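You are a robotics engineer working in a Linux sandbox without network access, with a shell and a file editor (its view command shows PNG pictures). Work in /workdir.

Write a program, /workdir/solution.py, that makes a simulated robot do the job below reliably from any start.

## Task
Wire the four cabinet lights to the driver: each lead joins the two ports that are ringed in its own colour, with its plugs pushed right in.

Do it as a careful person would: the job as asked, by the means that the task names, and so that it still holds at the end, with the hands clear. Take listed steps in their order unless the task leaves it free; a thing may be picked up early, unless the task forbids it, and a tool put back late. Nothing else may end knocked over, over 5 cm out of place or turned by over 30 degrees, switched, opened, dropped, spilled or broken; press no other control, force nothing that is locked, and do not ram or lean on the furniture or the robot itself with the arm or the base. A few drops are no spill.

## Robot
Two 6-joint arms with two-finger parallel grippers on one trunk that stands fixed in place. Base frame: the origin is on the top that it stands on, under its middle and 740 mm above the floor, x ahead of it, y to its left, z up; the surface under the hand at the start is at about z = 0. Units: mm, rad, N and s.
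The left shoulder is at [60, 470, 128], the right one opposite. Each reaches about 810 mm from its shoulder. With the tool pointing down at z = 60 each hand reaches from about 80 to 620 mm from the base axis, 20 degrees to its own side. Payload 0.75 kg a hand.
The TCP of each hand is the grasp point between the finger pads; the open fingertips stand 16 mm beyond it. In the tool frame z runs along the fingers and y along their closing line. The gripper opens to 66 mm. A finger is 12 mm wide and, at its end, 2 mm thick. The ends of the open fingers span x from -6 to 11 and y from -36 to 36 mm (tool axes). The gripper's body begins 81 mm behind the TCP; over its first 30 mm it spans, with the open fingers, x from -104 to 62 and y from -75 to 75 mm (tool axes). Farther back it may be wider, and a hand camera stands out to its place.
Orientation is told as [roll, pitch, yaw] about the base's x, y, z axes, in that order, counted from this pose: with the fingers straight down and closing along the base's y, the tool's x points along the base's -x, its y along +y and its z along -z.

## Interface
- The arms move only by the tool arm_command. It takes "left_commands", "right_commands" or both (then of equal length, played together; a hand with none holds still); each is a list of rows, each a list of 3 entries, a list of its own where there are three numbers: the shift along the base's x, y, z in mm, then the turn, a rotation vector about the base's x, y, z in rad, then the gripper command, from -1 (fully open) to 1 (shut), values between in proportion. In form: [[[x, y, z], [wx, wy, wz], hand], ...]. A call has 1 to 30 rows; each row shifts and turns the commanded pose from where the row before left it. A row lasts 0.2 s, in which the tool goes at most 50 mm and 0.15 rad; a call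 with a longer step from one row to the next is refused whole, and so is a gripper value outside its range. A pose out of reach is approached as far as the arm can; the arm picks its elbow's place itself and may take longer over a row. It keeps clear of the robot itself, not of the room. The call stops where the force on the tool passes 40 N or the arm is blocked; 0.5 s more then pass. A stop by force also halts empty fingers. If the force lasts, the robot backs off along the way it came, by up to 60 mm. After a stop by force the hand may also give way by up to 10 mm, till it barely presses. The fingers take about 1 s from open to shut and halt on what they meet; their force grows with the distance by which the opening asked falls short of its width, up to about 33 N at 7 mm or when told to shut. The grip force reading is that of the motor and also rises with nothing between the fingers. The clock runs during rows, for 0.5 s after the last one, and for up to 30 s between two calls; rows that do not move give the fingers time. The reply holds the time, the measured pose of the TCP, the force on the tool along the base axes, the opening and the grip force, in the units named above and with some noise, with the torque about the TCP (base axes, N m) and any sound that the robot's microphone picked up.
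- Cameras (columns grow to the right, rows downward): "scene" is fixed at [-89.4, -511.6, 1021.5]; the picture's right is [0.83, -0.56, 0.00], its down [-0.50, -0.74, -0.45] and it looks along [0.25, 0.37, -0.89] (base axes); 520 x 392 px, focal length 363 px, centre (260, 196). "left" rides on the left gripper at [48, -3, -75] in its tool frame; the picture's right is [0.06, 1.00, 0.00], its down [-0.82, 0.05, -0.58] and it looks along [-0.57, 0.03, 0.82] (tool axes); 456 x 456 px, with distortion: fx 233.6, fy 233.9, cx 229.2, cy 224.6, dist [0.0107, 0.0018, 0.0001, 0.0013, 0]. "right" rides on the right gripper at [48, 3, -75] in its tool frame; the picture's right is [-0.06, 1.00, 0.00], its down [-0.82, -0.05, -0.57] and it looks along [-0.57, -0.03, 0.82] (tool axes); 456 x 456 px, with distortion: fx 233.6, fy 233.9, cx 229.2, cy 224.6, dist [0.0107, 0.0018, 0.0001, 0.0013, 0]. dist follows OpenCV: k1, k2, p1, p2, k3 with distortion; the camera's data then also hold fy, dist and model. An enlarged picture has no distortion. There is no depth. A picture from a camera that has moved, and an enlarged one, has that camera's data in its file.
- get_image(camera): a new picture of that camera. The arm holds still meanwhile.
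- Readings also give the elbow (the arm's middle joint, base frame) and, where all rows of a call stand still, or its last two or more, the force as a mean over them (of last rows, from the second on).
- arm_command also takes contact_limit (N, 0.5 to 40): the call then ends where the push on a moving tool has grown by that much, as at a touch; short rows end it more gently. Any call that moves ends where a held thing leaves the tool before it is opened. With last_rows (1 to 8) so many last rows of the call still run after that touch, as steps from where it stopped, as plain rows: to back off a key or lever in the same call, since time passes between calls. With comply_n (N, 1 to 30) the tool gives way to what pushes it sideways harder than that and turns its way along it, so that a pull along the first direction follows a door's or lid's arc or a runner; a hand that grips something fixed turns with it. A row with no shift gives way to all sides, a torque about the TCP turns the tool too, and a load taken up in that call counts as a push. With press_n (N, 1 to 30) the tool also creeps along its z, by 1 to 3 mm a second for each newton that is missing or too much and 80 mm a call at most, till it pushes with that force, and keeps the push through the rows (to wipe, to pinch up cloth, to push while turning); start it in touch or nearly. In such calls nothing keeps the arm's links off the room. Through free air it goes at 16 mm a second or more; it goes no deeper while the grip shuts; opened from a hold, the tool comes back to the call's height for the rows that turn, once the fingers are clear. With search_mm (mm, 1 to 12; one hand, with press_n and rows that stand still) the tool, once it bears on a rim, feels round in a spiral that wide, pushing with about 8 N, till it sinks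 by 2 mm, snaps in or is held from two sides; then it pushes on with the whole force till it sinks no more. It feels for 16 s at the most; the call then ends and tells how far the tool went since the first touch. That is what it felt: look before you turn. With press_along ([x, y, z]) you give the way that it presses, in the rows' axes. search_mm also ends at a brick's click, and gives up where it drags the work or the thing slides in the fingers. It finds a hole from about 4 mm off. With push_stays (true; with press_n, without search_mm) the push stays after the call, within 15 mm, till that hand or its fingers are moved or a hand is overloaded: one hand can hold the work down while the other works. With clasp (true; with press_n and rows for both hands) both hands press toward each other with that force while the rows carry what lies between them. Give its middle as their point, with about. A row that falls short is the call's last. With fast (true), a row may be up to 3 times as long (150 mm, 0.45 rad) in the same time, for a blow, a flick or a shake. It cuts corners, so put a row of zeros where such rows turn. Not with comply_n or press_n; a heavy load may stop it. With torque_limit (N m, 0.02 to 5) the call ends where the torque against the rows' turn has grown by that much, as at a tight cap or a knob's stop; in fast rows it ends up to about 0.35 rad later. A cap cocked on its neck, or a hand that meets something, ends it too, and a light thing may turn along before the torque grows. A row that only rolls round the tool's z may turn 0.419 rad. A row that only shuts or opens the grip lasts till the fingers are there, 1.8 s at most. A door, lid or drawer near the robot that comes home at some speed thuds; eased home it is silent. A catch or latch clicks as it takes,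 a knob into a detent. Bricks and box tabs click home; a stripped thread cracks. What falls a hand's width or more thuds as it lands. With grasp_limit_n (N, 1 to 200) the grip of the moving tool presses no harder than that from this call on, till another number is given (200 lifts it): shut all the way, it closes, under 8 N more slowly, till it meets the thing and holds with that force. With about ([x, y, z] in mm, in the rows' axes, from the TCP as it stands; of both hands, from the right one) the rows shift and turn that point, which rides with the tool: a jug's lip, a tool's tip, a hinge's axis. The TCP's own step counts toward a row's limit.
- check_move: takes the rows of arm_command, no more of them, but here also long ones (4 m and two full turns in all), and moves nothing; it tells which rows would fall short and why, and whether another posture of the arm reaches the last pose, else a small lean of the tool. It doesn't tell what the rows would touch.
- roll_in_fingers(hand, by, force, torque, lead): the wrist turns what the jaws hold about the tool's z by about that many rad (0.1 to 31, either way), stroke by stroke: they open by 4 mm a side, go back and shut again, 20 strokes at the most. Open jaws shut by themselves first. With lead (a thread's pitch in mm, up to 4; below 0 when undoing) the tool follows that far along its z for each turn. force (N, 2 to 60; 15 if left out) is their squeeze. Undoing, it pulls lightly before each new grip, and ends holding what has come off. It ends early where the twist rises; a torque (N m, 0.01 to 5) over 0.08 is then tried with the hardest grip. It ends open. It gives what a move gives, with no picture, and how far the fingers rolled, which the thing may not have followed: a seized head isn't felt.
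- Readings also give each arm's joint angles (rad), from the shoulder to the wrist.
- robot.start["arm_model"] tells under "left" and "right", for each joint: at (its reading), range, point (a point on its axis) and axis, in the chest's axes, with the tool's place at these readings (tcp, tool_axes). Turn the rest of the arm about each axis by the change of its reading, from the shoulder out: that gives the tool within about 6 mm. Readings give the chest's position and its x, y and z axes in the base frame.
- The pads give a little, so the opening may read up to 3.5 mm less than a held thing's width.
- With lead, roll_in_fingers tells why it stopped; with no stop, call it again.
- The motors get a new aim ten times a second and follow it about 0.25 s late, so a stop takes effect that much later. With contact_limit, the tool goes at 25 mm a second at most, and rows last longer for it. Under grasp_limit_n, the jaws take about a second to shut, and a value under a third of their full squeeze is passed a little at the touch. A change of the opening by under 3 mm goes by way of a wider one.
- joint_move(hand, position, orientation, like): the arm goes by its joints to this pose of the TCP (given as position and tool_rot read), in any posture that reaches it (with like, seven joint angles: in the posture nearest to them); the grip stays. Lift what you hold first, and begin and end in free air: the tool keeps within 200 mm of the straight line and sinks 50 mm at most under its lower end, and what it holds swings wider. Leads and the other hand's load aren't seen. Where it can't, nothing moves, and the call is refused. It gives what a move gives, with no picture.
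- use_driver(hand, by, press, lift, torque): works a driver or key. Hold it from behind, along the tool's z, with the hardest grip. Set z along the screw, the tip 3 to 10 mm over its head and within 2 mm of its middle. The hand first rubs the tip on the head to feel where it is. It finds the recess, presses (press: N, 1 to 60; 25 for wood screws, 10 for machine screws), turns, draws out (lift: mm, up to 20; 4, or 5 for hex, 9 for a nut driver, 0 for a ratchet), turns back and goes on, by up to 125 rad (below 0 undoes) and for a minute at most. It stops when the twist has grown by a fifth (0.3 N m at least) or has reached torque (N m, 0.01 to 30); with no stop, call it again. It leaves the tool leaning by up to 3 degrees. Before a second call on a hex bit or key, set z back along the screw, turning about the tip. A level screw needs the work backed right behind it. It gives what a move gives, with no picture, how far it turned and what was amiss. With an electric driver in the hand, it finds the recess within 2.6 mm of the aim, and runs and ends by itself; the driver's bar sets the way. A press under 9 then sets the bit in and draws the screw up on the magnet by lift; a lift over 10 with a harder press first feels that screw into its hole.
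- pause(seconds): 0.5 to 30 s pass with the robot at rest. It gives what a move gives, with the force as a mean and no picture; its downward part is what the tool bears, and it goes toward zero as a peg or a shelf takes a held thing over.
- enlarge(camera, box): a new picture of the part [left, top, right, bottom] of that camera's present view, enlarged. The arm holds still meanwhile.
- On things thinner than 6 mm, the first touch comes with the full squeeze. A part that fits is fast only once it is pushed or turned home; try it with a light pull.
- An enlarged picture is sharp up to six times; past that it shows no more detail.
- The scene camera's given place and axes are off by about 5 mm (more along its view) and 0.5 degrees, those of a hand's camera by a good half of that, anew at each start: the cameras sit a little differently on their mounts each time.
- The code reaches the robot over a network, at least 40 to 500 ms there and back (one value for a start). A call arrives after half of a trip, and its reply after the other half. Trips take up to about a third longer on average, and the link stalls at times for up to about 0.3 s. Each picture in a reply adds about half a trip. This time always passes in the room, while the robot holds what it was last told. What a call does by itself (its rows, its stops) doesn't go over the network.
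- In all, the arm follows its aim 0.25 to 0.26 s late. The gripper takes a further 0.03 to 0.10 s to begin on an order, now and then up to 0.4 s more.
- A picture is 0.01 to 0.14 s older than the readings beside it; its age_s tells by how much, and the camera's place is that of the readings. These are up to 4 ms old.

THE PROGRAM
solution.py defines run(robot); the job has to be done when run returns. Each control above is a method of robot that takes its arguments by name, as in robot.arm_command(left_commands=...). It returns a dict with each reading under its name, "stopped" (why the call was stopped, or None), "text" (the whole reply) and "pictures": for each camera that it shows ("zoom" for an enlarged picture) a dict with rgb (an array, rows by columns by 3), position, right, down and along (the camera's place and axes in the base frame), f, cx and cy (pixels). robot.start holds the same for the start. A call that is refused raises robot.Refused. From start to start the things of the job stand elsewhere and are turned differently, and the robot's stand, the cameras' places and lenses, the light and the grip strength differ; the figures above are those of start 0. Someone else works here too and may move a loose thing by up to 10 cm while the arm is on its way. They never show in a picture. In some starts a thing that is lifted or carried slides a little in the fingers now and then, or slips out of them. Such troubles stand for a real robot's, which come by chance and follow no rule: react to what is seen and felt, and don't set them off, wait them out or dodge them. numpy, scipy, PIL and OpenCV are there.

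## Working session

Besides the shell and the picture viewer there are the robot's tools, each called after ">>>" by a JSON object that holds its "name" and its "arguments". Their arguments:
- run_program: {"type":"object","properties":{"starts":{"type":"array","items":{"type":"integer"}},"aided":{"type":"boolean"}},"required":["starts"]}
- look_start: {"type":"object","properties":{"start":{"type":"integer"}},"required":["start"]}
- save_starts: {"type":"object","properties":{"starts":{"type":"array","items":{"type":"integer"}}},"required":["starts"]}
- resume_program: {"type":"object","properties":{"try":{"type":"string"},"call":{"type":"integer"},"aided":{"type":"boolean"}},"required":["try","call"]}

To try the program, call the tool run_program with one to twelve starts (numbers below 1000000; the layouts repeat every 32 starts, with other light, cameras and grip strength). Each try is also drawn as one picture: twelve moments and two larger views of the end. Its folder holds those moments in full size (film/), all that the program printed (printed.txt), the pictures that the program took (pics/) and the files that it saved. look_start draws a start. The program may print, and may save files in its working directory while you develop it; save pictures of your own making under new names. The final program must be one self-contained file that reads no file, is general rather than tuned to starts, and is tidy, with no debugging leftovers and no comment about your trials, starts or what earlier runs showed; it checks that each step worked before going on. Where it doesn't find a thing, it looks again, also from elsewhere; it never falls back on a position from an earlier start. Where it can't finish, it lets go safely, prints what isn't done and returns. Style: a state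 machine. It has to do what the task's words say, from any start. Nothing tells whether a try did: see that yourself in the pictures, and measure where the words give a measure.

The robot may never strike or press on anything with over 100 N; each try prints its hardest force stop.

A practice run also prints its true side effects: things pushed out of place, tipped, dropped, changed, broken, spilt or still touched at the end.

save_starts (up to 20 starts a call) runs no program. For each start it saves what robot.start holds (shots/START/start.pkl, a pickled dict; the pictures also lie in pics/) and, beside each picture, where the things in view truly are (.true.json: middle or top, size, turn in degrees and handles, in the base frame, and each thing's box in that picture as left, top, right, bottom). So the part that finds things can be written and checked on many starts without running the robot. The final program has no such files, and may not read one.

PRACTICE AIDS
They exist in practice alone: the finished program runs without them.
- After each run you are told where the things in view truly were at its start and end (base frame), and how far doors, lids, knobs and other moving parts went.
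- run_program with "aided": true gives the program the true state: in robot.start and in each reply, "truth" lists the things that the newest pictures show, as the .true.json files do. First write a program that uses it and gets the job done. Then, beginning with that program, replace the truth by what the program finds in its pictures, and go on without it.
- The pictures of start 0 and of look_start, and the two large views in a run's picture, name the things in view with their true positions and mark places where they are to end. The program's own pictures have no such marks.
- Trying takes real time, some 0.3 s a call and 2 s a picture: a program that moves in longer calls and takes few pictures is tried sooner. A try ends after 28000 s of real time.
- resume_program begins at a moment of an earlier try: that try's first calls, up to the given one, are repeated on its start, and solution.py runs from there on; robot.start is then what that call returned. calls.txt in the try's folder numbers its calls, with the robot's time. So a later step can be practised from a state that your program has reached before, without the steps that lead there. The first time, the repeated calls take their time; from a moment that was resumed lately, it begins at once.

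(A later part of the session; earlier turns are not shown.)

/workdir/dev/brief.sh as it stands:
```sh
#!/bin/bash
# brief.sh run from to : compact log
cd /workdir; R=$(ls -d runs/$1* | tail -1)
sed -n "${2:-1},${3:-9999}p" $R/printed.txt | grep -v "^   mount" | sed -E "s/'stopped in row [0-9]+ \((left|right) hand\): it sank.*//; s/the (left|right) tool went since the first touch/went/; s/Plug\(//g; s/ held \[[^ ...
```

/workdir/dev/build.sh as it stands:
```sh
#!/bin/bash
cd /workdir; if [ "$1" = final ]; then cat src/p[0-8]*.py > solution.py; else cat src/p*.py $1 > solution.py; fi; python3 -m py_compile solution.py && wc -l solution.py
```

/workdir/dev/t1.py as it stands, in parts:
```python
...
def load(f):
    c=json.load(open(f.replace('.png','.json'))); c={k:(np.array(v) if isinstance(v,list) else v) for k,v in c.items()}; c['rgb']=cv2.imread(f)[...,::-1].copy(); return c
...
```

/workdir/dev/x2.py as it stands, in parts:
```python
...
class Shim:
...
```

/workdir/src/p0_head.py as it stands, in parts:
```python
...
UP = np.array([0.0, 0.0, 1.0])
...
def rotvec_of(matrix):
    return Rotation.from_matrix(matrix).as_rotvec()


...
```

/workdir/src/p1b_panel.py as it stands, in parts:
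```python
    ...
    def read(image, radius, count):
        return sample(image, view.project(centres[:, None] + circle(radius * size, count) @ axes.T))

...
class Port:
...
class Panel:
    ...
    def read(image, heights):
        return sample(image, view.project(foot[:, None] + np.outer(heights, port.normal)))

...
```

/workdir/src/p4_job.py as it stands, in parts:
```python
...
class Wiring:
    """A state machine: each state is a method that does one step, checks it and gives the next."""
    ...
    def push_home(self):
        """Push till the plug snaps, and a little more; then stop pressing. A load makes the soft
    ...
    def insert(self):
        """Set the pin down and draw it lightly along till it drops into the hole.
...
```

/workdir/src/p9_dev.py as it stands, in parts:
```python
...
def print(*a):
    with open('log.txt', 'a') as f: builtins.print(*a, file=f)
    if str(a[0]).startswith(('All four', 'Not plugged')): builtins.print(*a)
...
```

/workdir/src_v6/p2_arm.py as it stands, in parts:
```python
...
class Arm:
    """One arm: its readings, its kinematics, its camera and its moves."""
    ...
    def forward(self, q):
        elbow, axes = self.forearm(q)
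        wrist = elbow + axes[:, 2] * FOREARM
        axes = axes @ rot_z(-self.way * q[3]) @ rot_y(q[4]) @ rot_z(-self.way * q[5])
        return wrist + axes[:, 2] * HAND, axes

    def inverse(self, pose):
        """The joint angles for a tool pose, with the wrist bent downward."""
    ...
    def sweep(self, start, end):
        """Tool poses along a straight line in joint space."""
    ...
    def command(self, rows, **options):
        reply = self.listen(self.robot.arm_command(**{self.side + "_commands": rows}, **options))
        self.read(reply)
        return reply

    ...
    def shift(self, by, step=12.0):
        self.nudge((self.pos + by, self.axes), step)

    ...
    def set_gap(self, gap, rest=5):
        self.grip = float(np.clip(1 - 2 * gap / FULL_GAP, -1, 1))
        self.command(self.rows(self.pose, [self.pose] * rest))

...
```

View /workdir/view/a.png

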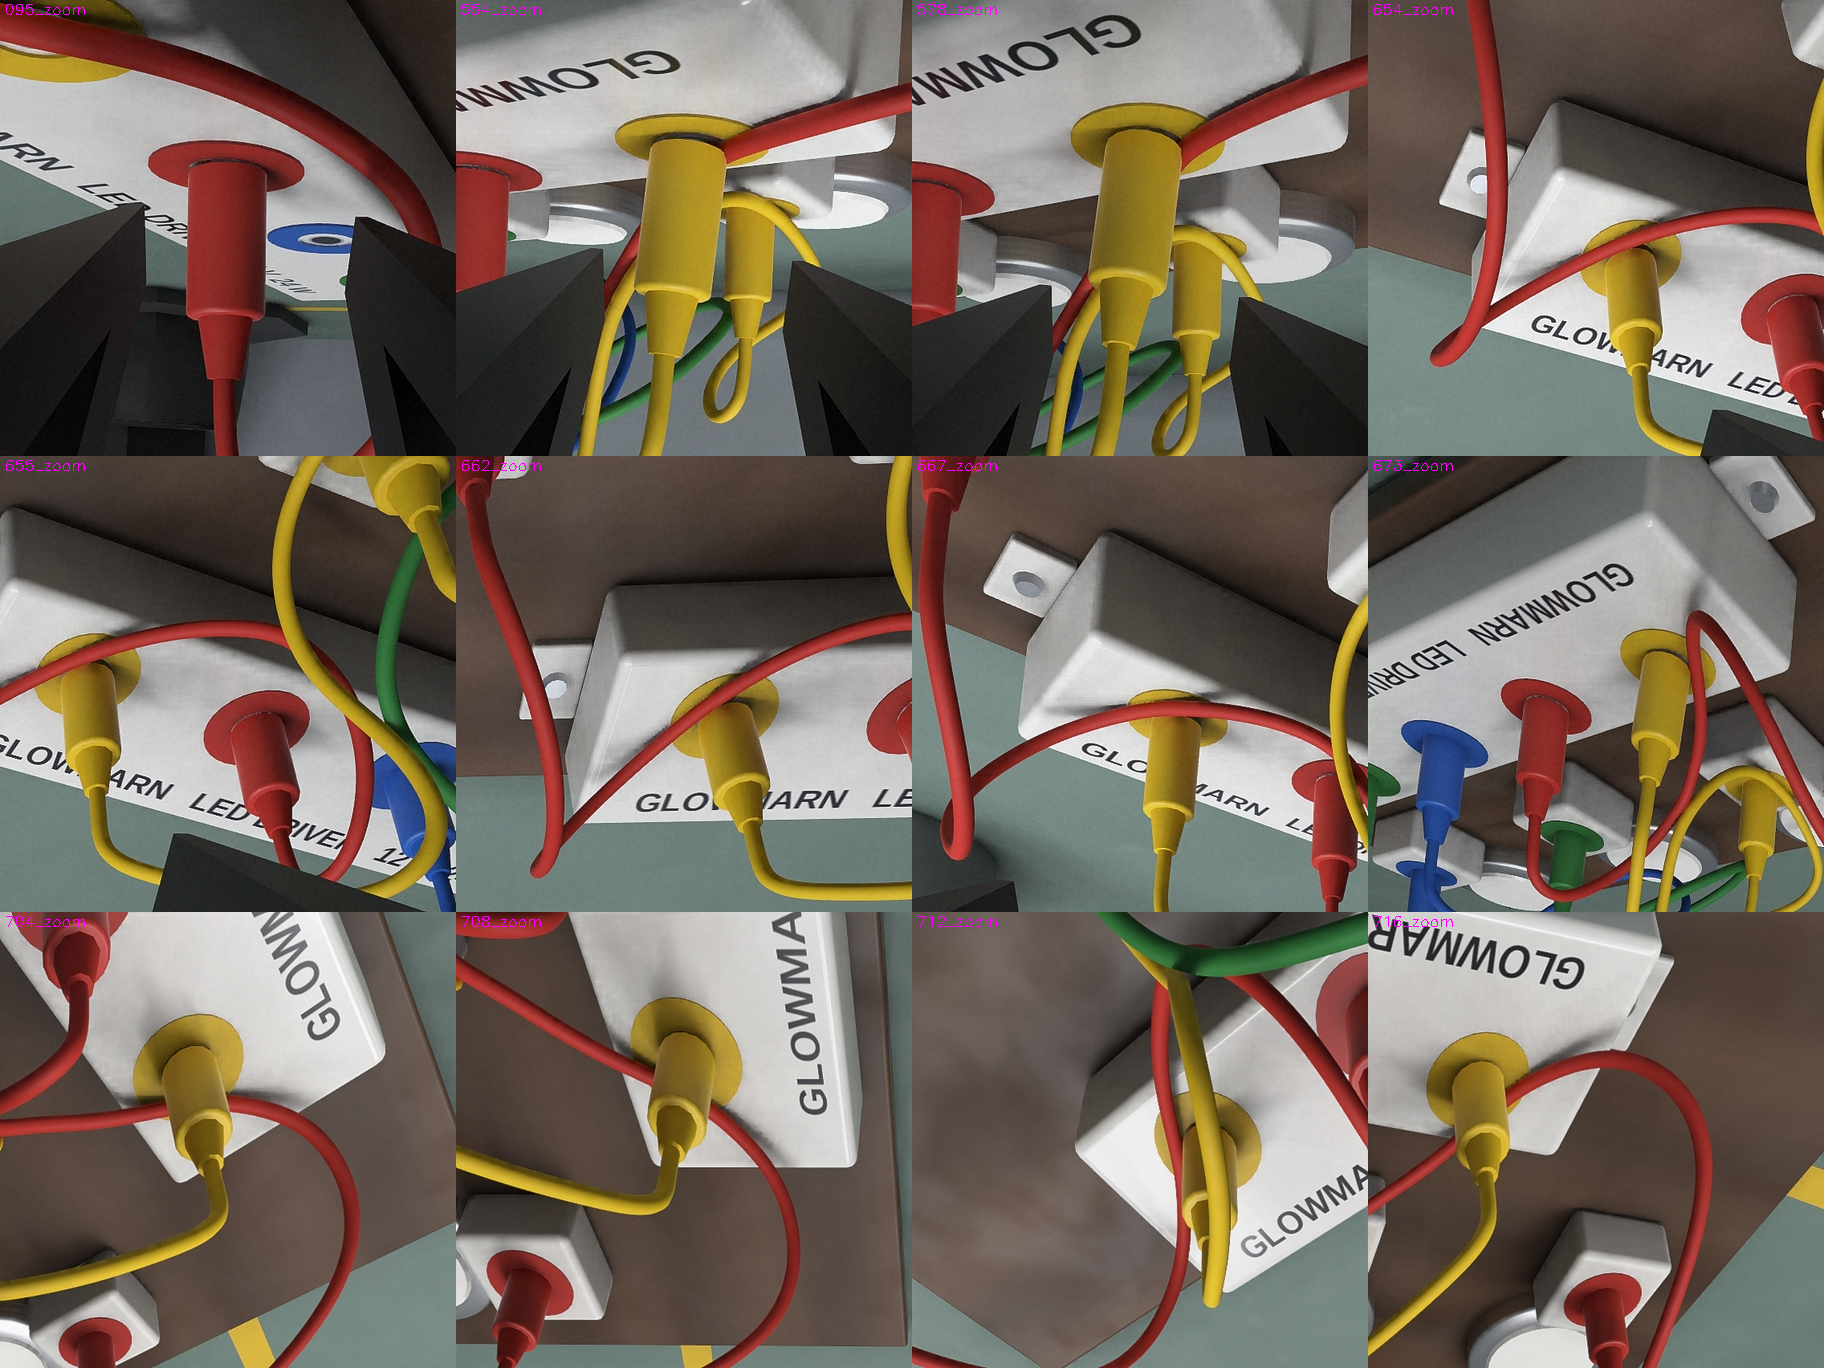

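```bash
cd /workdir; cat > dev/t40.py <<'E'
import re,glob,sys
# truth by port index 0..7: yellow D, red D, blue D, green D, red L, yellow L, green L, blue L
T={22:[54,55,55,54,46,46,47,47],23:[54,55,55,54,47,46,46,46],24:[54,55,55,55,47,47,47,46],25:[54,54,55,54,46,46,47,47],
26:[56,56,54,54,46,46,47,47],27:[54,55,55,54,46,46,47,46],28:[54,54,54,54,46,46,47,47],29:[54,54,55,54,0,47,47,47],
30:[54,54,54,54,47,47,46,46],31:[54,55,55,54,46,46,46,47],38:[54,54,55,54,47,47,47,46],39:[54,55,54,54,47,46,46,47]}
rows=[]
for s,z in T.items():
    L=open('runs/028_start%d/printed.txt'%s).read().split('\n')
    info={}; cur=None; pushes=[]; snap=None; state=None
    for l in L:
        m=re.match(r'== (\w+) t\d+ pic\d+ \w+ \w+ (\w+)',l)
        if m:
            state=m.group(1); cur=m.group(2)
            if state in('push','regrip','insert'): pushes=[]
            if state=='insert': snap=None
        m=re.match(r'\s+push \[(.*)\] F (\S+)',l)
        if m: pushes.append((float(m.group(1).split()[2]),float(m.group(2))))
        if 'heard: snap' in l:
            snap=(len(pushes),re.search(r'F (\[.*?\])',l).group(1))
        m=re.match(r'\s+SEATED.*h (\S+)',l)
        if m: info.setdefault(int(cur),{}).update(h=m.group(1),snap=snap,after=pushes[snap[0]:] if snap and state!='regrip' else pushes,gaps=[])
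        m=re.match(r'\s+examine (\d) pic\d+ \S+ (\S+)',l)
        if m and int(m.group(1)) in info and m.group(2)!='None': info[int(m.group(1))]['gaps'].append(m.group(2))
    for i in range(8):
        d=info[i]; a=d['after']
        rows.append((z[i]-(54 if i<4 else 46),i,s,d['h'],d['snap'],'%.1f %s'%(a[0][0]-a[-1][0],[round(f) for _,f in a]) if a else '',d['gaps']))
for r in sorted(rows,key=lambda r:(r[1]>3,-r[0],r[1])): print(*r)
E
python3 dev/t40.py | sed "s/'//g; s/  */ /g"
```

```text
2 0 26 -7.7 (7, [-6.5 11.4 24.6]) 2.3 [8, 12, 14, 12, 16, 18, 21, 20, 24] [0.09]
2 1 26 -10.2 (8, [-6.1 6.3 19.5]) 0.2 [20, 20, 26] [0.17, 0.16]
1 1 22 -11.4 (7, [ 1.3 2.9 18.1]) 1.2 [18, 20, 24] [0.25, 0.00]
1 1 23 -9.7 (3, [ 0.3 -5.8 6.2]) 0.6 [6, 10, 16] [0.00, 0.00]
1 1 24 -10.9 (6, [ 1.6 1.2 17.3]) 1.0 [17, 18, 21] [0.00, 0.00]
1 1 27 -10.2 (2, [-5.7 14. 13.4]) 0.2 [13, 19, 19] [0.16, 0.00]
1 1 31 -10.3 (3, [-8.6 15.8 14.1]) 0.1 [14, 17, 16] [0.00, 0.00]
1 1 39 -10.8 (2, [-7.6 15.3 12.2]) 0.3 [12, 16, 20] [0.00, 0.00]
1 2 22 -8.6 (7, [-2.4 2.3 17.6]) 0.1 [18, 22, 22] [0.00, 0.00]
1 2 23 -11.0 (7, [-3.8 4.9 12.9]) 0.2 [13, 17, 17] [0.27, 0.00]
1 2 24 -11.2 (8, [ 3. 4. 13.5]) 0.3 [14, 16, 18] [0.27, 0.00]
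1 2 25 -6.1 (4, [-5.6 -8.3 15.8]) 0.3 [8, 9, 12, 16, 16, 19, 20, 24] [0.25, 0.00]
1 2 27 -9.2 (2, [-3.3 -9.5 10.8]) 0.7 [11, 12, 16] [0.00, 0.00]
1 2 29 -6.9 (2, [ -6.8 -20.1 15.2]) 1.2 [6, 9, 7, 11, 13, 15, 12, 14, 15, 20, 22] [0.28, 0.00]
1 2 31 -10.5 (1, [-5.6 -4.4 7.5]) 1.5 [8, 16, 19] [0.00, 0.00]
1 2 38 -10.8 (5, [-1.2 -1.8 11.2]) 0.6 [11, 9, 16] [0.24, 0.00]
1 3 24 -11.5 (7, [ 8.1 10.2 10.3]) 1.3 [10, 14, 19] [0.11, 0.00]
0 0 22 -10.3 (2, [-2.9 3.8 9.3]) 0.4 [9, 13, 15] [0.00, 0.00]
0 0 23 -10.6 (2, [-0.1 1.7 10.5]) 2.0 [10, 16, 16] [0.00, 0.00]
0 0 24 -10.0 (2, [-3.8 0.7 11.2]) 1.2 [11, 14, 20] [0.00, 0.00]
0 0 25 -9.2 (3, [-4.9 -1.2 13.2]) 0.2 [13, 15, 21] [0.00]
0 0 27 -10.2 (2, [-4.6 9.4 8.3]) 0.5 [8, 15, 15] [0.00, 0.00]
0 0 28 -10.5 (2, [-6. 4.2 12.8]) 0.1 [13, 17, 15] [0.00, 0.00]
0 0 29 -9.9 (3, [-4.4 4.3 14.3]) 0.1 [14, 18, 19] [0.00, 0.00]
0 0 30 -10.4 (3, [ 1. -0.5 10.4]) 0.1 [10, 22] [0.00, 0.00]
0 0 31 -10.0 (3, [-3.2 5.7 13.4]) 0.4 [13, 17, 19] [0.00, 0.00]
0 0 38 -9.7 (2, [-5.5 10.1 12.3]) 0.3 [12, 16, 16] [0.00]
0 0 39 -10.1 (2, [-3.3 2.3 11.3]) 1.2 [11, 12, 15] [0.02, 0.00]
0 1 25 -9.5 (3, [-1.9 4.1 11.9]) 0.1 [12, 15, 20] [0.00, 0.00]
0 1 28 -10.7 (4, [-1.6 -4.8 9.3]) 0.4 [9, 15, 19] [0.00, 0.00]
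0 1 29 -9.5 (3, [-2.8 -1.2 9.5]) 1.9 [10, 11, 14] [0.00, 0.00]
0 1 30 -10.2 (2, [ 1.4 1.4 10. ]) 1.0 [10, 11, 17] [0.00, 0.00]
0 1 38 -9.5 (4, [ 2.8 -4.3 9.8]) 0.9 [10, 13, 17] [0.00, 0.00, 0.00]
0 2 26 -9.4 (2, [-5.8 -8.4 10.7]) 0.7 [11, 17, 19] [0.00, 0.00]
0 2 28 -9.3 (3, [ 0.7 -1.1 11.2]) 0.0 [11, 14, 17] [0.00, 0.00]
0 2 30 -10.7 (4, [ -1.3 -13.2 8.9]) 0.3 [9, 13, 13] [0.00, 0.00]
0 2 39 -9.1 (3, [ -7.1 -14.4 13.9]) 0.2 [14, 16, 20] [0.00, 0.00]
0 3 22 -9.3 (2, [-4.9 -1.8 11.9]) 0.1 [12, 15, 16] [0.07, 0.00]
0 3 23 -10.8 (2, [ -2.3 -12.2 9.6]) 1.0 [10, 12, 12] [0.20, 0.00]
0 3 25 -10.4 (2, [-7.4 -4.4 12. ]) 0.2 [12, 17, 21] [0.00, 0.00]
0 3 26 -8.4 (2, [-5.2 -3.6 11.5]) 0.1 [12, 14, 12] [0.02, 0.00]
0 3 27 -9.7 (2, [ -3.4 -12.2 8. ]) 1.5 [8, 13, 15] [0.00, 0.00]
0 3 28 -9.4 (3, [ 0.8 -1. 9.6]) 0.3 [10, 14, 18] [0.00, 0.00]
0 3 29 -11.2 (5, [4.2 6.9 9.3]) 1.9 [9, 14, 18] [0.00, 0.00]
0 3 30 -11.0 (3, [-0.4 -7.9 11.5]) 1.0 [12, 14, 14] [0.16, 0.00]
0 3 31 -9.9 (2, [-3.3 0.6 10.6]) 1.1 [11, 13, 18] [0.03, 0.00]
0 3 38 -11.4 (2, [ -3.3 -14.4 10.2]) 1.4 [10, 12, 14] [0.00, 0.00]
0 3 39 -9.5 (3, [ -7. -13.9 13.2]) 0.2 [13, 15, 17] [0.02, 0.00]
1 4 23 -9.2 (3, [ 1.2 -2.3 11.5]) 0.2 [12, 15, 19] [0.00, 0.00]
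1 4 24 -9.6 (2, [3.4 0.3 9.1]) 1.0 [9, 12, 17] [0.00, 0.00]
1 4 30 -9.8 (2, [ 3.6 -1.4 9. ]) 1.0 [9, 13, 15] [0.00, 0.00]
1 4 38 -9.6 (4, [ 0.4 -1.8 12.7]) 0.1 [13, 17, 19] [0.16, 0.00]
1 4 39 -10.2 (3, [-17. 16.4 13.8]) 0.4 [14, 18, 21] [0.00]
1 5 24 -9.3 (4, [ 6.5 -6.2 13.7]) 0.2 [14, 15, 19] [0.00, 0.00, 0.00]
1 5 29 -9.1 (3, [-8. 8.8 14.6]) 0.3 [15, 18, 21] [0.00, 0.00]
1 5 30 -9.4 (3, [-0.5 -0.5 10.1]) 0.3 [10, 12, 16] [0.00, 0.00]
1 5 38 -9.1 (4, [ 3. -2. 12.4]) 0.0 [12, 12, 10] [0.00, 0.00]
1 6 22 -9.5 (6, [ 5.8 13.4 11.1]) 0.9 [11, 13, 15] [0.00, 0.00, 0.00]
1 6 24 -11.3 (4, [ 0. -8.1 11.5]) 0.1 [12, 13, 15] [0.00, 0.00]
1 6 25 -11.6 (1, [-7.3 -9.7 8.3]) 1.4 [8, 17, 21] [0.00, 0.00]
1 6 26 -9.1 (1, [-10.3 -9.8 9.6]) 0.5 [10, 13, 17] [0.04]
1 6 27 -9.9 (2, [-6. -7.4 9.2]) 0.4 [9, 16, 18] [0.12, 0.00]
1 6 28 -9.1 (3, [-2.1 -3.3 12.3]) 0.1 [12, 15, 16] [0.00, 0.16]
1 6 29 -11.2 (5, [-2.9 3.9 5.7]) 1.9 [6, 14, 18] [0.32, 0.00]
1 6 38 -10.6 (3, [ 0.9 -6.9 14. ]) 0.1 [14, 16, 20] [0.00, 0.00]
1 7 22 -9.0 (2, [ 4. 3.8 11. ]) -0.1 [11, 13, 13] [0.16, 0.00]
1 7 25 -10.7 (2, [ -4.8 -14.4 15.7]) 0.5 [16, 22, 25] [0.00, 0.00, 0.00]
1 7 26 -9.2 (3, [-15.2 -8.1 14.1]) 0.2 [14, 20, 22] [0.14, 0.00]
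1 7 28 -9.3 (2, [-8.5 -3.4 8.9]) 1.2 [9, 14, 17] [0.00, 0.00]
1 7 29 -10.2 (1, [ -8.9 -11.6 10.6]) 0.1 [11, 16, 18] [0.00, 0.24]
1 7 31 -8.9 (1, [-7.3 -6. 11. ]) 0.2 [11, 14, 19] [0.00, 0.00]
1 7 39 -9.0 (2, [-14.1 -7.9 11.2]) 0.9 [11, 15, 18] [0.00]
0 4 22 -11.2 (2, [-8.4 11.2 10. ]) 0.4 [10, 14, 16] [0.00, 0.00]
0 4 25 -9.7 (3, [-5.3 7.3 11.9]) 1.0 [12, 17, 20] [0.00, 0.00]
0 4 26 -10.7 (2, [-8.5 12.2 10.5]) 1.1 [10, 18, 18] [0.00, 0.00]
0 4 27 -10.7 (2, [-0.2 6.3 9.9]) 0.4 [10, 16, 21] [0.00, 0.00]
0 4 28 -9.9 (2, [-10.9 9.8 12. ]) 0.1 [12, 16, 20] [0.03, 0.00]
0 4 31 -10.0 (2, [-11. 16.1 13.9]) 0.4 [14, 18, 22] [0.00, 0.00]
0 5 22 -10.7 (7, [ 4.6 -11. 11.8]) 0.3 [12, 13, 14] [0.00, 0.00]
0 5 23 -10.4 (2, [-3.6 -1.2 10.1]) 1.3 [10, 14, 16] [0.00, 0.00]
0 5 25 -9.4 (3, [-2.8 5.4 10.6]) 0.7 [11, 14, 17] [0.00, 0.00]
0 5 26 -10.6 (3, [-3.3 10.4 9.8]) 0.9 [10, 16, 20] [0.00, 0.00, 0.00]
0 5 27 -10.4 (2, [-7.8 13.3 9.8]) 0.7 [10, 15, 19] [0.00, 0.00]
0 5 28 -10.2 (2, [-10. 13.7 9.6]) 1.0 [10, 15, 16] [0.00, 0.00]
0 5 31 -9.9 (2, [-11.9 17. 8.9]) 1.1 [9, 14, 15] [0.00, 0.00]
0 5 39 -9.5 (2, [-9.6 16.1 10. ]) 0.7 [10, 15] [0.00, 0.00]
0 6 23 -13.8 (5, [-4.2 -2.5 14.2]) 2.7 [14, 16, 16] [0.00, 0.00]
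0 6 30 -10.9 (4, [-1.5 -7.5 9.6]) 0.1 [10, 14, 13] [0.00, 0.00]
0 6 31 -10.7 (3, [-2.3 -7.2 15. ]) 0.2 [15, 19, 21] [0.09, 0.09, 0.00]
0 6 39 -9.4 (3, [-13.9 -14.3 12.1]) 0.0 [12, 16, 21] [0.04, 0.00]
0 7 23 -10.8 (2, [ -2.2 -11. 11.9]) 0.3 [12, 16, 18] [0.00, 0.00]
0 7 24 -12.4 (3, [-7.4 -7.8 10.9]) 1.0 [11, 13, 14] [0.05, 0.00]
0 7 27 -9.6 (2, [ -9.6 -11.4 14.5]) 0.8 [14, 16, 17] [0.00]
0 7 30 -9.7 (5, [-0.8 0.8 12. ]) 0.2 [12, 13, 14] [0.00, 0.00]
0 7 38 -11.0 (2, [ -5.1 -13.6 14.2]) 0.9 [14, 19, 21] [0.00, 0.00]
-46 4 29 -8.7 (2, [-8.7 2.7 12.8]) 1.1 [13, 15, 19] [0.00]
```

```bash
cd /workdir; f=$(ls shots/0/*.true.json shots/0/pics/*.true.json 2>/dev/null | head -1); head -c 1200 $f; echo; ls runs/028_start26 runs/028_start26/film; sed -n 60,100p runs/028_start26/calls.txt | cut -c1-110
```

```text
{"time_s": 0.0, "things": [{"name": "red light lead", "centre": [321.0, 550.0, 3.0], "corners": [[295.0, 609.0, 2.0], [314.0, 467.0, 6.0], [352.0, 474.0, 6.0], [333.0, 611.0, 2.0]], "top_z": 7.0, "box": [392, 74, 465, 124]}, {"name": "red barrel plug", "centre": [315.0, 446.0, 7.0], "size": [13.0, 13.0, 44.0], "yaw": -53.0, "tilt": 90, "foot_top_z": [0.0, 13.0], "box": [366, 82, 402, 96]}, {"name": "red barrel plug", "centre": [356.0, 454.0, 7.0], "size": [13.0, 13.0, 44.0], "yaw": -165.0, "tilt": 90, "foot_top_z": [0.0, 13.0], "box": [358, 118, 392, 130]}, {"name": "yellow light lead", "centre": [242.0, 593.0, 3.0], "corners": [[215.0, 655.0, 2.0], [221.0, 496.0, 6.0], [279.0, 534.0, 6.0], [256.0, 653.0, 2.0]], "top_z": 7.0}, {"name": "yellow barrel plug", "centre": [217.0, 475.0, 6.0], "size": [13.0, 13.0, 44.0], "yaw": -10.0, "tilt": 90, "foot_top_z": [-1.0, 14.0], "box": [453, -13, 467, -8]}, {"name": "yellow barrel plug", "centre": [278.0, 514.0, 6.0], "size": [13.0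, 13.0, 44.0], "yaw": 179.0, "tilt": 90, "foot_top_z": [-1.0, 13.0], "box": [435, 48, 466, 66]}, {"name": "green light lead", "centre": [437.0, -457.0, 3.0], "corners": [[416.0, -377.0, 6.0], [418.0, -519.0, 2.0], [
runs/028_start26:
calls.txt
film
film.png
log.txt
pics
printed.txt
solution.py

runs/028_start26/film:
00_0s.png
01_32s.png
02_81s.png
03_118s.png
04_170s.png
05_237s.png
06_369s.png
07_508s.png
08_628s.png
09_735s.png
10_907s.png
11_1015s.png
60 88.7 s arm_command
61 89.1 s enlarge
62 90.8 s arm_command
63 92.1 s arm_command
64 93.4 s arm_command
65 94.7 s arm_command
66 95.8 s arm_command
67 96.8 s arm_command
68 97.9 s arm_command
69 99.0 s arm_command
70 100.1 s arm_command
71 101.2 s arm_command
72 102.3 s arm_command
73 103.6 s arm_command
74 105.7 s arm_command
75 106.8 s arm_command
76 108.5 s arm_command
77 108.9 s enlarge
78 110.9 s arm_command
79 112.5 s arm_command
80 113.0 s check_move
81 117.9 s arm_command
82 118.2 s get_image
83 119.2 s check_move
84 123.7 s arm_command
85 124.1 s get_image
86 124.7 s enlarge
87 128.0 s enlarge
88 130.5 s enlarge
89 132.1 s enlarge
90 135.0 s check_move
91 141.8 s arm_command
92 143.3 s arm_command
93 143.7 s get_image
94 144.4 s enlarge
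95 147.5 s enlarge
96 150.4 s enlarge
97 153.1 s enlarge
98 153.7 s check_move
99 156.4 s arm_command
100 156.9 s enlarge
```

```bash
cd /workdir; ls -t dev | head -50; grep -l "arm_model" dev/* 2>/dev/null
```

```text
t40.py
cplog.sh
lib.py
t35.py
exam_all.pkl
t34.py
exam_026.pkl
exam_024.pkl
examset.py
t33.py
x3.py
t31.py
t32.py
t30.py
t29.py
t28.py
t27.py
ports_024.pkl
portset.py
pushstat.py
t26.py
zs.py
t25.py
again_024.pkl
againset.py
mp.sh
second.py
t24.py
ed.py
t23.py
t22.py
t21.py
heldset.py
x2.py
x1.py
stat2.py
brief.sh
t20.py
t19.py
t18.py
sum.sh
spy.py
t17.py
t16.py
log.sh
e6.py
t15.py
pics.sh
build.sh
t14.py
dev/kin.py
dev/x2.py
```

```bash
cd /workdir; cat dev/x2.py | cut -c1-200 | head -60; echo ------; cat dev/x3.py | head -30; echo -----; cat dev/pushstat.py | head -20; dev/brief.sh 028_start26 22 36
```

```text
MODEL = {'left': {'range': [[-3.05433, 3.05433], [-1.81514, 1.22173], [0.0, 0.0], [0.03491, 3.10669], [-3.05433, 3.05433], [-1.8326, 2.19911], [-3.05433, 3.05433]], 'point': [[60.0, 470.0, -48.0], [60
class Shim:
    def __init__(self, robot):
        self.r = robot; self.start = dict(robot.start, arm_model=MODEL); self.start["chest position"] = np.array([-0.1, 0.0, 127.9])
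        self.start["pictures"] = robot.get_image(camera="right")["pictures"]
    def __getattr__(self, n): return getattr(self.r, n)
def run(robot):
    sounds = []; arm = Arm(Shim(robot), "right", sounds); arm.grip = 1.0
    pos, axes = arm.pose
    hand = unit(-axes[:, 2] * [1, 1, 0]); F = np.stack([hand, np.cross(UP, hand), UP], 1)
    now, low = arm.inverse(arm.pose), arm.inverse((pos - UP * 3, axes)); arm.trail = np.sign(low - now)
    for k in range(14):
        arm.nudge((np.r_[pos[:2], arm.pos[2] - 3], axes), 4.0)
        print((arm.pos - pos) @ F, arm.upward_force, np.degrees(rotvec_of(arm.axes @ axes.T)) @ F, arm.trail, sounds)
        if sounds or arm.upward_force > 24: break
------

def run(robot):
    global VERBOSE
    VERBOSE = True
    w = Wiring(robot); w.start(); arm = w.arm
    print(arm.side, arm.joints, arm.inverse(arm.pose))
    # drive out of reach
    arm.follow(arm.straight(arm.pose, (np.array([560., 300, 200]), leaning(0.3, -0.3)), 25))
    for k in range(3):
        r = arm.command([[[20, -8, 0], [0, 0, 0], -1]] * 5); print(np.round(arm.joints, 2).tolist(), np.round(arm.inverse(arm.pose), 2).tolist())
    r = arm.command([[[-20, 8, 0], [0, 0, 0], -1]] * 3); print(np.round(arm.joints, 2).tolist(), np.round(arm.inverse(arm.pose), 2).tolist())
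    r = arm.command([[[20, -8, 0], [0, 0, 0], -1]] * 5); print(np.round(arm.joints, 2).tolist(), np.round(arm.inverse(arm.pose), 2).tolist())
    arm.mend_posture(); print('mended', arm.pos, np.round(arm.joints, 2).tolist(), np.round(arm.inverse(arm.pose), 2).tolist())
    # flipped elbow on purpose
    q = arm.inverse(arm.pose); q[2] = 0.06; pos, axes = arm.forward(q)
    try:
        r = robot.joint_move(hand=arm.side, position=pos.tolist(), like=np.insert(q, 2, 0).tolist(), orientation=Rotation.from_matrix(axes @ FINGERS_DOWN).as_euler("xyz").tolist())
        arm.read(r); print(r['text'][:300]); print('flipped', arm.pos, np.round(arm.joints, 2).tolist())
    except robot.Refused as e: print('refused', e)
    arm.mend_posture(); print('mended', arm.pos, np.round(arm.joints, 2).tolist(), np.round(arm.inverse(arm.pose), 2).tolist())
    w.park()
-----
import re,glob,sys,numpy as np
ok=[];bad=[]
for R in sorted(glob.glob('/workdir/runs/%s_*'%sys.argv[1])):
    L=open(R+'/printed.txt').read().split('\n')
    H=[i for i,l in enumerate(L) if l.startswith('== ')]
    for a,b,c in zip(H,H[1:],H[2:]):
        if L[b].startswith('== push'):
            ins=[re.search(r'q([\d.]+) off along (\S+) across (\S+) h (\S+).* ang (\S+)',l) for l in L[a:b]]; ins=[[float(x) for x in m.groups()] for m in ins if m]
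            P=[re.match(r'\s+push \[(.*?)\] F (\S+)',l) for l in L[b:c]]; P=[([float(x) for x in m[1].split()],float(m[2])) for m in P if m]
            snap=any('snap\']' in l for l in L[b:c]) or not P
            (ok if snap else bad).append((R.split('start')[1],L[b].split()[-1],len(ins),ins[-1],len(P),max([p[1] for p in P],default=0),round(P[0][0][2]-P[-1][0][2],1) if P else 0))
print(len(ok),'max F',np.sort([o[5] for o in ok])); print('steps',np.bincount([o[4] for o in ok]),'inserts',np.bincount([o[2] for o in ok]))
print('h',np.sort([o[3][3] for o in ok])); print('along',np.percentile([o[3][1] for o in ok],[0,10,50,90,100]),'across',np.percentile([o[3][2] for o in ok],[0,10,50,90,100])); print('slant',np.sort([int(o[3][4]) for o in ok]))
for b in bad: print(b)
 grip ang 38 ahead 4 q0.84 True
== carry t50 pic10 left red 1
 grip ang 38 ahead 4 q0.84 True
== align t61 pic11 left red 1
 port [250 -38 45 ] q0.78 off along -1 across 17 h 40 az 70 ang 38 ahead 4 q0.84
 port [253 -42 51] q0.67 off along 2 across 3 h 13 az 70 ang 38 ahead 4 q0.83
 port [255 -42 52] q0.54 off along -1 across 1 h 1 az 70 ang 38 ahead 4 q0.81
 port [256 -40 52] q0.63 off along -3 across -0 h 5 az 70 ang 38 ahead 4 q0.88
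 port [254 -42 52 ] q0.63 off along 2 across -3 h 3 az 70 ang 38 ahead 4 q0.84
== insert t81 pic16 left red 1
 port [255 -42 52] q0.65 off along -1 across 0 h -1 az 70 ang 38 ahead 4 q0.78
 port [255 -42 52] q0.63 off along -1 across 0 h -2 az 70 ang 38 ahead 4 q0.81
 port [255 -42 52] q0.63 off along -1 across 0 h -2 az 70 ang 38 ahead 4 q0.81
== push t89 pic19 left red 1
 push [259 -32 77] F 9 q5 0.80
```

```bash
cd /workdir; { sed -n 1,7p dev/x2.py | sed 's/camera="right"/camera=SIDE/'; cat <<'E'
SIDE, COLOUR = "left", "red"
def run(robot):
    w = Wiring.__new__(Wiring); w.robot = robot; w.sounds = []
    arm = w.arm = Arm(Shim(robot), SIDE, w.sounds); arm.grip = 1.0
    w.port = Port(arm.pos, UP, 1.0)
    pos, axes = arm.pose
    now, low = arm.inverse(arm.pose), arm.inverse((pos - UP * 3, axes)); arm.trail = np.sign(low - now)
    def tell(tag):
        r = robot.get_image(camera=SIDE)
        T = r['truth']; T = T['things'] if isinstance(T, dict) else T
        P = [t for t in T if t['name'] == COLOUR + ' barrel plug' and t['centre'][2] > 40]
        builtins.print(tag, arm.pos, np.round(np.degrees(rotvec_of(arm.axes @ axes.T)), 1), 'F', arm.upward_force, [(t['centre'], t.get('tilt'), t.get('foot_top_z')) for t in P], w.sounds)
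    tell('before')
    w.push_home(); tell('push 1')
    w.push_home(); tell('push 2')
    arm.set_gap(17.0); tell('loose')
    arm.shift(UP * 2); arm.set_gap(0.0, 6); tell('shut')
    w.push_home(); tell('push 3')
    arm.set_gap(24.0); tell('open')
E
} > dev/x4.py; dev/build.sh dev/x4.py
```

```text
1832 solution.py
```

>>> {"name": "resume_program", "arguments": {"try": "028_start26", "call": 61, "aided": true}}

```text
start 26: the program ran to its end; ended at 124 s after 30 calls; force stops 0; side effects: wi panel is still touched; wi red lead is still touched; picture: runs/029_start26/film.png
truly, at the start (base frame, mm): red light lead middle [447.0, 520.0, 3.0]; red barrel plug middle [470.0, 420.0, 7.0], turned -99.0 degrees; red barrel plug middle [508.0, 438.0, 7.0], turned -144.0 degrees; yellow light lead middle [303.0, 497.0, 3.0]; yellow barrel plug middle [267.0, 400.0, 7.0], turned -19.0 degrees; yellow barrel plug middle [309.0, 394.0, 7.0], turned -176.0 degrees; green light lead middle [342.0, -507.0, 3.0]; green barrel plug middle [368.0, -405.0, 7.0], turned -58.0 degrees; green barrel plug middle [403.0, -428.0, 7.0], turned -69.0 degrees; blue light lead middle [262.0, -552.0, 3.0]; cabinet light panel middle [307.0, -58.0, 21.0], turned -81.0 degrees
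truly, at the end (base frame, mm): red light lead middle [271.0, 39.0, 45.0]; red barrel plug middle [250.0, -42.0, 54.0], turned -106.0 degrees; yellow light lead middle [303.0, 497.0, 3.0]; yellow barrel plug middle [267.0, 400.0, 7.0], turned -19.0 degrees; yellow barrel plug middle [309.0, 394.0, 7.0], turned -176.0 degrees; green light lead middle [342.0, -507.0, 3.0]; green barrel plug middle [368.0, -405.0, 7.0], turned -58.0 degrees; green barrel plug middle [403.0, -428.0, 7.0], turned -69.0 degrees; blue light lead middle [262.0, -552.0, 3.0]; blue barrel plug middle [288.0, -452.0, 7.0], turned -66.0 degrees; blue barrel plug middle [325.0, -471.0, 7.0], turned -41.0 degrees; cabinet light panel middle [307.0, -58.0, 21.0], turned -81.0 degrees
before [259.9 -33.2  78.2] [0. 0. 0.] F 5.4 [([250.0, -41.0, 62.0], 1, [40.0, 83.0])] []
push 1 [259.9 -33.8  71.2] [-0.3  0.2  0.1] F 3.5 [([250.0, -41.0, 54.0], 1, [32.0, 76.0])] ['snap']
push 2 [260.3 -34.   71. ] [-0.6  0.5  0.1] F 4.6 [([250.0, -42.0, 54.0], 0, [32.0, 76.0])] ['snap']
loose [260.6 -33.6  69.8] [-0.4  0.2  0.1] F 2.9 [([250.0, -42.0, 54.0], 0, [33.0, 76.0])] ['snap']
shut [260.5 -33.3  69.3] [-0.4  0.1  0.1] F 2.1 [([250.0, -42.0, 54.0], 0, [32.0, 76.0])] ['snap']
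push 3 [260.5 -33.5  69.3] [-0.7  0.1 -0.6] F 3.4 [([250.0, -42.0, 54.0], 1, [32.0, 76.0])] ['snap']
open [262.  -33.4  69.7] [-0.7  0.1 -0.2] F 2.4 [([250.0, -42.0, 54.0], 1, [32.0, 76.0])] ['snap']
```

>>> {"name": "resume_program", "arguments": {"try": "028_start26", "call": 73, "aided": true}}

```text
start 26: the program ran to its end; ended at 144 s after 35 calls; force stops 0; side effects: wi panel is still touched; wi red lead is still touched; picture: runs/030_start26/film.png
truly, at the start (base frame, mm): red light lead middle [447.0, 520.0, 3.0]; red barrel plug middle [470.0, 420.0, 7.0], turned -99.0 degrees; red barrel plug middle [508.0, 438.0, 7.0], turned -144.0 degrees; yellow light lead middle [303.0, 497.0, 3.0]; yellow barrel plug middle [267.0, 400.0, 7.0], turned -19.0 degrees; yellow barrel plug middle [309.0, 394.0, 7.0], turned -176.0 degrees; green light lead middle [342.0, -507.0, 3.0]; green barrel plug middle [368.0, -405.0, 7.0], turned -58.0 degrees; green barrel plug middle [403.0, -428.0, 7.0], turned -69.0 degrees; blue light lead middle [262.0, -552.0, 3.0]; cabinet light panel middle [307.0, -58.0, 21.0], turned -81.0 degrees
truly, at the end (base frame, mm): red light lead middle [270.0, 39.0, 45.0]; red barrel plug middle [251.0, -43.0, 55.0], turned -104.0 degrees; yellow light lead middle [303.0, 497.0, 3.0]; yellow barrel plug middle [267.0, 400.0, 7.0], turned -19.0 degrees; yellow barrel plug middle [309.0, 394.0, 7.0], turned -176.0 degrees; green light lead middle [342.0, -507.0, 3.0]; green barrel plug middle [368.0, -405.0, 7.0], turned -58.0 degrees; green barrel plug middle [403.0, -428.0, 7.0], turned -69.0 degrees; blue light lead middle [262.0, -552.0, 3.0]; blue barrel plug middle [288.0, -452.0, 7.0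], turned -66.0 degrees; blue barrel plug middle [325.0, -471.0, 7.0], turned -41.0 degrees; cabinet light panel middle [307.0, -59.0, 21.0], turned -81.0 degrees
before [259.3 -35.8  71.6] [0. 0. 0.] F 2.7 [([249.0, -45.0, 55.0], 11, [32.0, 78.0])] []
push 1 [259.6 -36.1  71.6] [-0.3  0.2  0.1] F 3.9 [([249.0, -45.0, 55.0], 11, [32.0, 78.0])] []
push 2 [259.8 -36.3  71.6] [-0.7  0.3  0.1] F 3.5 [([249.0, -45.0, 55.0], 11, [32.0, 78.0])] []
loose [260.4 -34.9  69.5] [-0.2  0.   0.2] F 0.8 [([250.0, -43.0, 55.0], 3, [33.0, 78.0])] []
shut [260.2 -34.6  69.5] [-0.   0.2  0.3] F 0.2 [([250.0, -43.0, 55.0], 3, [33.0, 77.0])] []
push 3 [260.4 -34.8  69.4] [-0.3  0.5  0.5] F -0.1 [([250.0, -43.0, 55.0], 3, [33.0, 77.0])] []
open [260.3 -33.9  69.4] [-0.3  0.7  0.5] F 0.6 [([251.0, -43.0, 55.0], 2, [33.0, 77.0])] []
```

```bash
cd /workdir; { sed -n 1,7p dev/x2.py | sed 's/camera="right"/camera=SIDE/'; cat <<'E'
SIDE, COLOUR = "left", "red"
def run(robot):
    arm = Arm(Shim(robot), SIDE, []); arm.grip = 1.0
    q0 = arm.inverse(arm.pose); cmd = q0.copy(); out = []
    def to(q):
        nonlocal cmd
        a, b = arm.forward(cmd), arm.forward(q)
        rows = arm.rows(a, arm.sweep(a, b)) + arm.rows(b, [b, b])
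        r = arm.command(rows); cmd = q
        out.append((cmd.copy(), arm.inverse(arm.pose), arm.joints.copy(), np.array(r[SIDE + '_force']), np.array(r[SIDE + '_ft_torque']), r['text']))
    to(q0)
    for j, a in enumerate([0.03, 0.008, 0.008, 0.06, 0.025, 0.04]):
        for s in (1, -1, 0):
            to(q0 + np.eye(6)[j] * a * s)
    pickle.dump(out, open('stiff.pkl', 'wb'))
E
} > dev/x5.py; dev/build.sh dev/x5.py
```

```text
1828 solution.py
```

>>> {"name": "resume_program", "arguments": {"try": "028_start26", "call": 73, "aided": true}}

```text
start 26: the program ran to its end; ended at 133 s after 20 calls; force stops 0; side effects: wi red lead a is still touched; wi red lead is still touched; picture: runs/031_start26/film.png
truly, at the start (base frame, mm): red light lead middle [447.0, 520.0, 3.0]; red barrel plug middle [470.0, 420.0, 7.0], turned -99.0 degrees; red barrel plug middle [508.0, 438.0, 7.0], turned -144.0 degrees; yellow light lead middle [303.0, 497.0, 3.0]; yellow barrel plug middle [267.0, 400.0, 7.0], turned -19.0 degrees; yellow barrel plug middle [309.0, 394.0, 7.0], turned -176.0 degrees; green light lead middle [342.0, -507.0, 3.0]; green barrel plug middle [368.0, -405.0, 7.0], turned -58.0 degrees; green barrel plug middle [403.0, -428.0, 7.0], turned -69.0 degrees; blue light lead middle [262.0, -552.0, 3.0]; cabinet light panel middle [307.0, -58.0, 21.0], turned -81.0 degrees
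truly, at the end (base frame, mm): red light lead middle [266.0, 40.0, 45.0]; red barrel plug middle [249.0, -44.0, 55.0], turned -105.0 degrees; yellow light lead middle [303.0, 497.0, 3.0]; yellow barrel plug middle [267.0, 400.0, 7.0], turned -19.0 degrees; yellow barrel plug middle [309.0, 394.0, 7.0], turned -176.0 degrees; green light lead middle [342.0, -507.0, 3.0]; green barrel plug middle [368.0, -405.0, 7.0], turned -58.0 degrees; green barrel plug middle [403.0, -428.0, 7.0], turned -69.0 degrees; blue light lead middle [262.0, -552.0, 3.0]; blue barrel plug middle [288.0, -452.0, 7.0], turned -66.0 degrees; blue barrel plug middle [325.0, -471.0, 7.0], turned -41.0 degrees; cabinet light panel middle [307.0, -58.0, 21.0], turned -81.0 degrees
```

```bash
cd /workdir; cat > dev/t41.py <<'E'
import sys,pickle,numpy as np
sys.path.insert(0,'/workdir')
exec(open('/workdir/src/p0_head.py').read()); exec(open('/workdir/src/p1_vision.py').read()); exec(open('/workdir/src/p2_arm.py').read())
np.set_printoptions(precision=3,suppress=True,linewidth=170)
arm=Arm.__new__(Arm); arm.way=1; arm.shoulder=np.array([60,470,128.])
def jac(q):
    p,a=arm.forward(q); cols=[]
    for j in range(6):
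        p2,a2=arm.forward(q+np.eye(6)[j]*1e-5); cols.append(np.r_[(p2-p)/1e3,rotvec_of(a2@a.T)]/1e-5)
    return np.array(cols).T
out=pickle.load(open(sys.argv[1],'rb'))
E_,T=[],[]
for cmd,q,jr,F,M,txt in out:
    tau=-jac(q).T@np.r_[F,M]; E_.append(cmd-q); T.append(tau); print(cmd-q,tau,F,q-out[0][1])
E_,T=np.array(E_),np.array(T)
for j in range(6):
    k,c=np.polyfit(E_[:,j],T[:,j],1); print(j,round(k,1),round(c,2),np.std(T[:,j]-k*E_[:,j]-c).round(3))
E
python3 dev/t41.py $(ls runs/031*/stiff.pkl)
```

```text
[0. 0. 0. 0. 0. 0.] [-0.755  1.79   1.256 -0.365 -0.302  0.136] [-1.  -1.1  3.1] [0. 0. 0. 0. 0. 0.]
[ 0.031  0.001 -0.004 -0.012 -0.001  0.01 ] [ 2.998  3.44   2.439 -0.568  0.397 -0.022] [5.3 2.3 6.7] [-0.001 -0.001  0.004  0.012  0.001 -0.01 ]
[-0.03  -0.    -0.002 -0.009  0.001  0.004] [-2.774  1.279  1.791 -0.779 -0.528  0.055] [-2.8 -6.6  1.8] [-0.     0.     0.002  0.009 -0.001 -0.004]
[ 0.001  0.001 -0.003 -0.009  0.001  0.003] [-0.405  2.558  1.54  -0.718 -0.35  -0.167] [-1.  -0.5  5. ] [-0.001 -0.001  0.003  0.009 -0.001 -0.003]
[ 0.001  0.009 -0.004 -0.009  0.001  0.004] [-0.831  3.518  0.976 -0.59  -1.062 -0.138] [-3.4  3.5  7.2] [-0.001 -0.001  0.004  0.009 -0.001 -0.004]
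[-0.    -0.007 -0.004 -0.009  0.003  0.004] [-0.173  0.183  0.899 -0.433  0.094 -0.007] [ 0.9 -2.9 -0.2] [ 0.    -0.001  0.004  0.009 -0.003 -0.004]
[-0.     0.002 -0.004 -0.006  0.003  0.006] [ 0.313  2.706  1.707 -0.443 -0.166  0.078] [0.5 0.4 5.1] [ 0.    -0.002  0.004  0.006 -0.003 -0.006]
[ 0.001  0.002  0.001 -0.017  0.003  0.008] [-1.069  1.676  1.103 -0.465 -0.499  0.117] [-1.7 -1.   2.7] [-0.001 -0.002  0.007  0.017 -0.003 -0.008]
[ 0.     0.001 -0.013 -0.011  0.003  0.007] [-1.564  1.042 -1.297  0.276 -1.251  0.061] [-5.5  5.7  2.5] [-0.    -0.001  0.005  0.011 -0.003 -0.007]
[ 0.001  0.    -0.004 -0.01  -0.     0.01 ] [ 0.409  2.863  2.381 -0.761  0.024 -0.031] [ 1.5 -1.8  5.3] [-0.001 -0.     0.004  0.01   0.    -0.01 ]
[ 0.005  0.    -0.018  0.004  0.002  0.01 ] [ 0.667  1.613 -0.4    0.19  -0.443 -0.082] [-1.1  5.7  4. ] [-0.005 -0.     0.018  0.056 -0.002 -0.01 ]
[-0.003  0.004  0.    -0.042  0.005  0.01 ] [-1.005  2.566  3.567 -1.567  0.124 -0.174] [ 1.1 -8.4  3.9] [ 0.003 -0.004 -0.    -0.018 -0.005 -0.01 ]
[ 0.     0.003 -0.005 -0.003  0.004  0.008] [-0.138  2.128  1.737 -0.434 -0.001  0.134] [ 0.3 -1.5  3.7] [-0.    -0.003  0.005  0.003 -0.004 -0.008]
[ 0.004  0.    -0.006 -0.016  0.02   0.015] [-0.616  0.866  1.997 -0.726  0.51   0.008] [ 0.8 -6.2  0.8] [-0.004 -0.     0.006  0.016  0.005 -0.015]
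[-0.     0.004 -0.009 -0.012 -0.017  0.01 ] [ 0.681  3.066  1.284 -0.516 -0.701 -0.15 ] [0.5 3.1 6.5] [ 0.    -0.004  0.009  0.012 -0.008 -0.01 ]
[-0.     0.004 -0.008 -0.008  0.008  0.006] [-1.291  1.018 -0.43   0.027 -0.758  0.079] [-3.9  2.7  2. ] [ 0.    -0.004  0.008  0.008 -0.008 -0.006]
[-0.     0.004 -0.008 -0.007  0.009  0.01 ] [-2.143  0.937  0.017 -0.061 -0.707  0.181] [-4.5  0.   1.5] [ 0.    -0.004  0.008  0.007 -0.009  0.03 ]
[ 0.     0.004 -0.008 -0.007  0.003 -0.007] [-0.142  1.663  1.029 -0.618 -0.235 -0.222] [-0.5 -0.4  3.3] [-0.    -0.004  0.008  0.007 -0.003 -0.033]
[ 0.001  0.004 -0.008 -0.007  0.004  0.01 ] [ 0.047  2.404  2.099 -0.548 -0.106  0.119] [ 1.2 -1.9  4.3] [-0.001 -0.004  0.008  0.007 -0.004 -0.01 ]
0 96.1 -0.47 0.713
1 154.3 1.68 0.799
2 165.1 2.18 0.844
3 31.7 -0.16 0.277
4 20.1 -0.37 0.431
5 6.4 -0.04 0.116
```

```bash
cd /workdir; cat >> dev/t41.py <<'E'
from scipy.optimize import least_squares
def res(x):
    r=[]
    for cmd,q,jr,F,M,txt in out:
        w=-np.linalg.solve(jac(q).T,x[:6]*(cmd-q)+x[6:]); r.append((w-np.r_[F,M])/[1,1,1,.05,.05,.05])
    return np.ravel(r)
s=least_squares(res,np.r_[80,200,200,20,20,10,np.zeros(6)]); print(s.x); print(s.fun.reshape(-1,6).std(0)*[1,1,1,.05,.05,.05])
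print(np.sqrt(np.diag(np.linalg.inv(s.jac.T@s.jac)))[:6]); print(out[3][5][:900])
E
python3 dev/t41.py $(ls runs/031*/stiff.pkl) | tail -24
```

```text
[2.335 3.57  1.825 0.129 0.116 0.095]
[3.271 7.92  3.141 0.726 1.367 1.21 ]
clock: 110.6
left_position: [259.4, -35.7, 71.7]
left_tool_rot: [-0.009, -0.981, -1.913]
left_force: [-1.0, -0.5, 5.0]
left_mean force: [-0.35, 0.36, 3.64]
left_ft_torque: [0.03, 0.06, 0.2]
left_finger_gap: 11.6
left_grasp_force: 29.5
left_joint angles: [0.937, 0.494, 0.0, 1.724, 1.333, 0.792, -1.934]
left_elbow: [175.1, 312.8, 363.9]
right_position: [329.4, -398.8, 232.9]
right_tool_rot: [0.014, 0.002, -0.002]
right_force: [1.0, -0.4, 0.4]
right_mean force: [0.31, 0.34, 0.1]
right_ft_torque: [0.0, 0.02, -0.02]
right_finger_gap: 66.1
right_grasp_force: 0.1
right_joint angles: [0.25, -0.265, 0.0, 1.838, 0.014, 1.567, 0.25]
right_elbow: [39.0, -474.9, 432.9]
left joints allow a turn about the tool's z of: [1.047, -4.887]
chest position: [0.1, -0.0, 127.9]
chest axes: [[1.0, 0.0, 0.0], [0.0, 1.0, 0.0], [0.0, 0.0, 1.0]]
```

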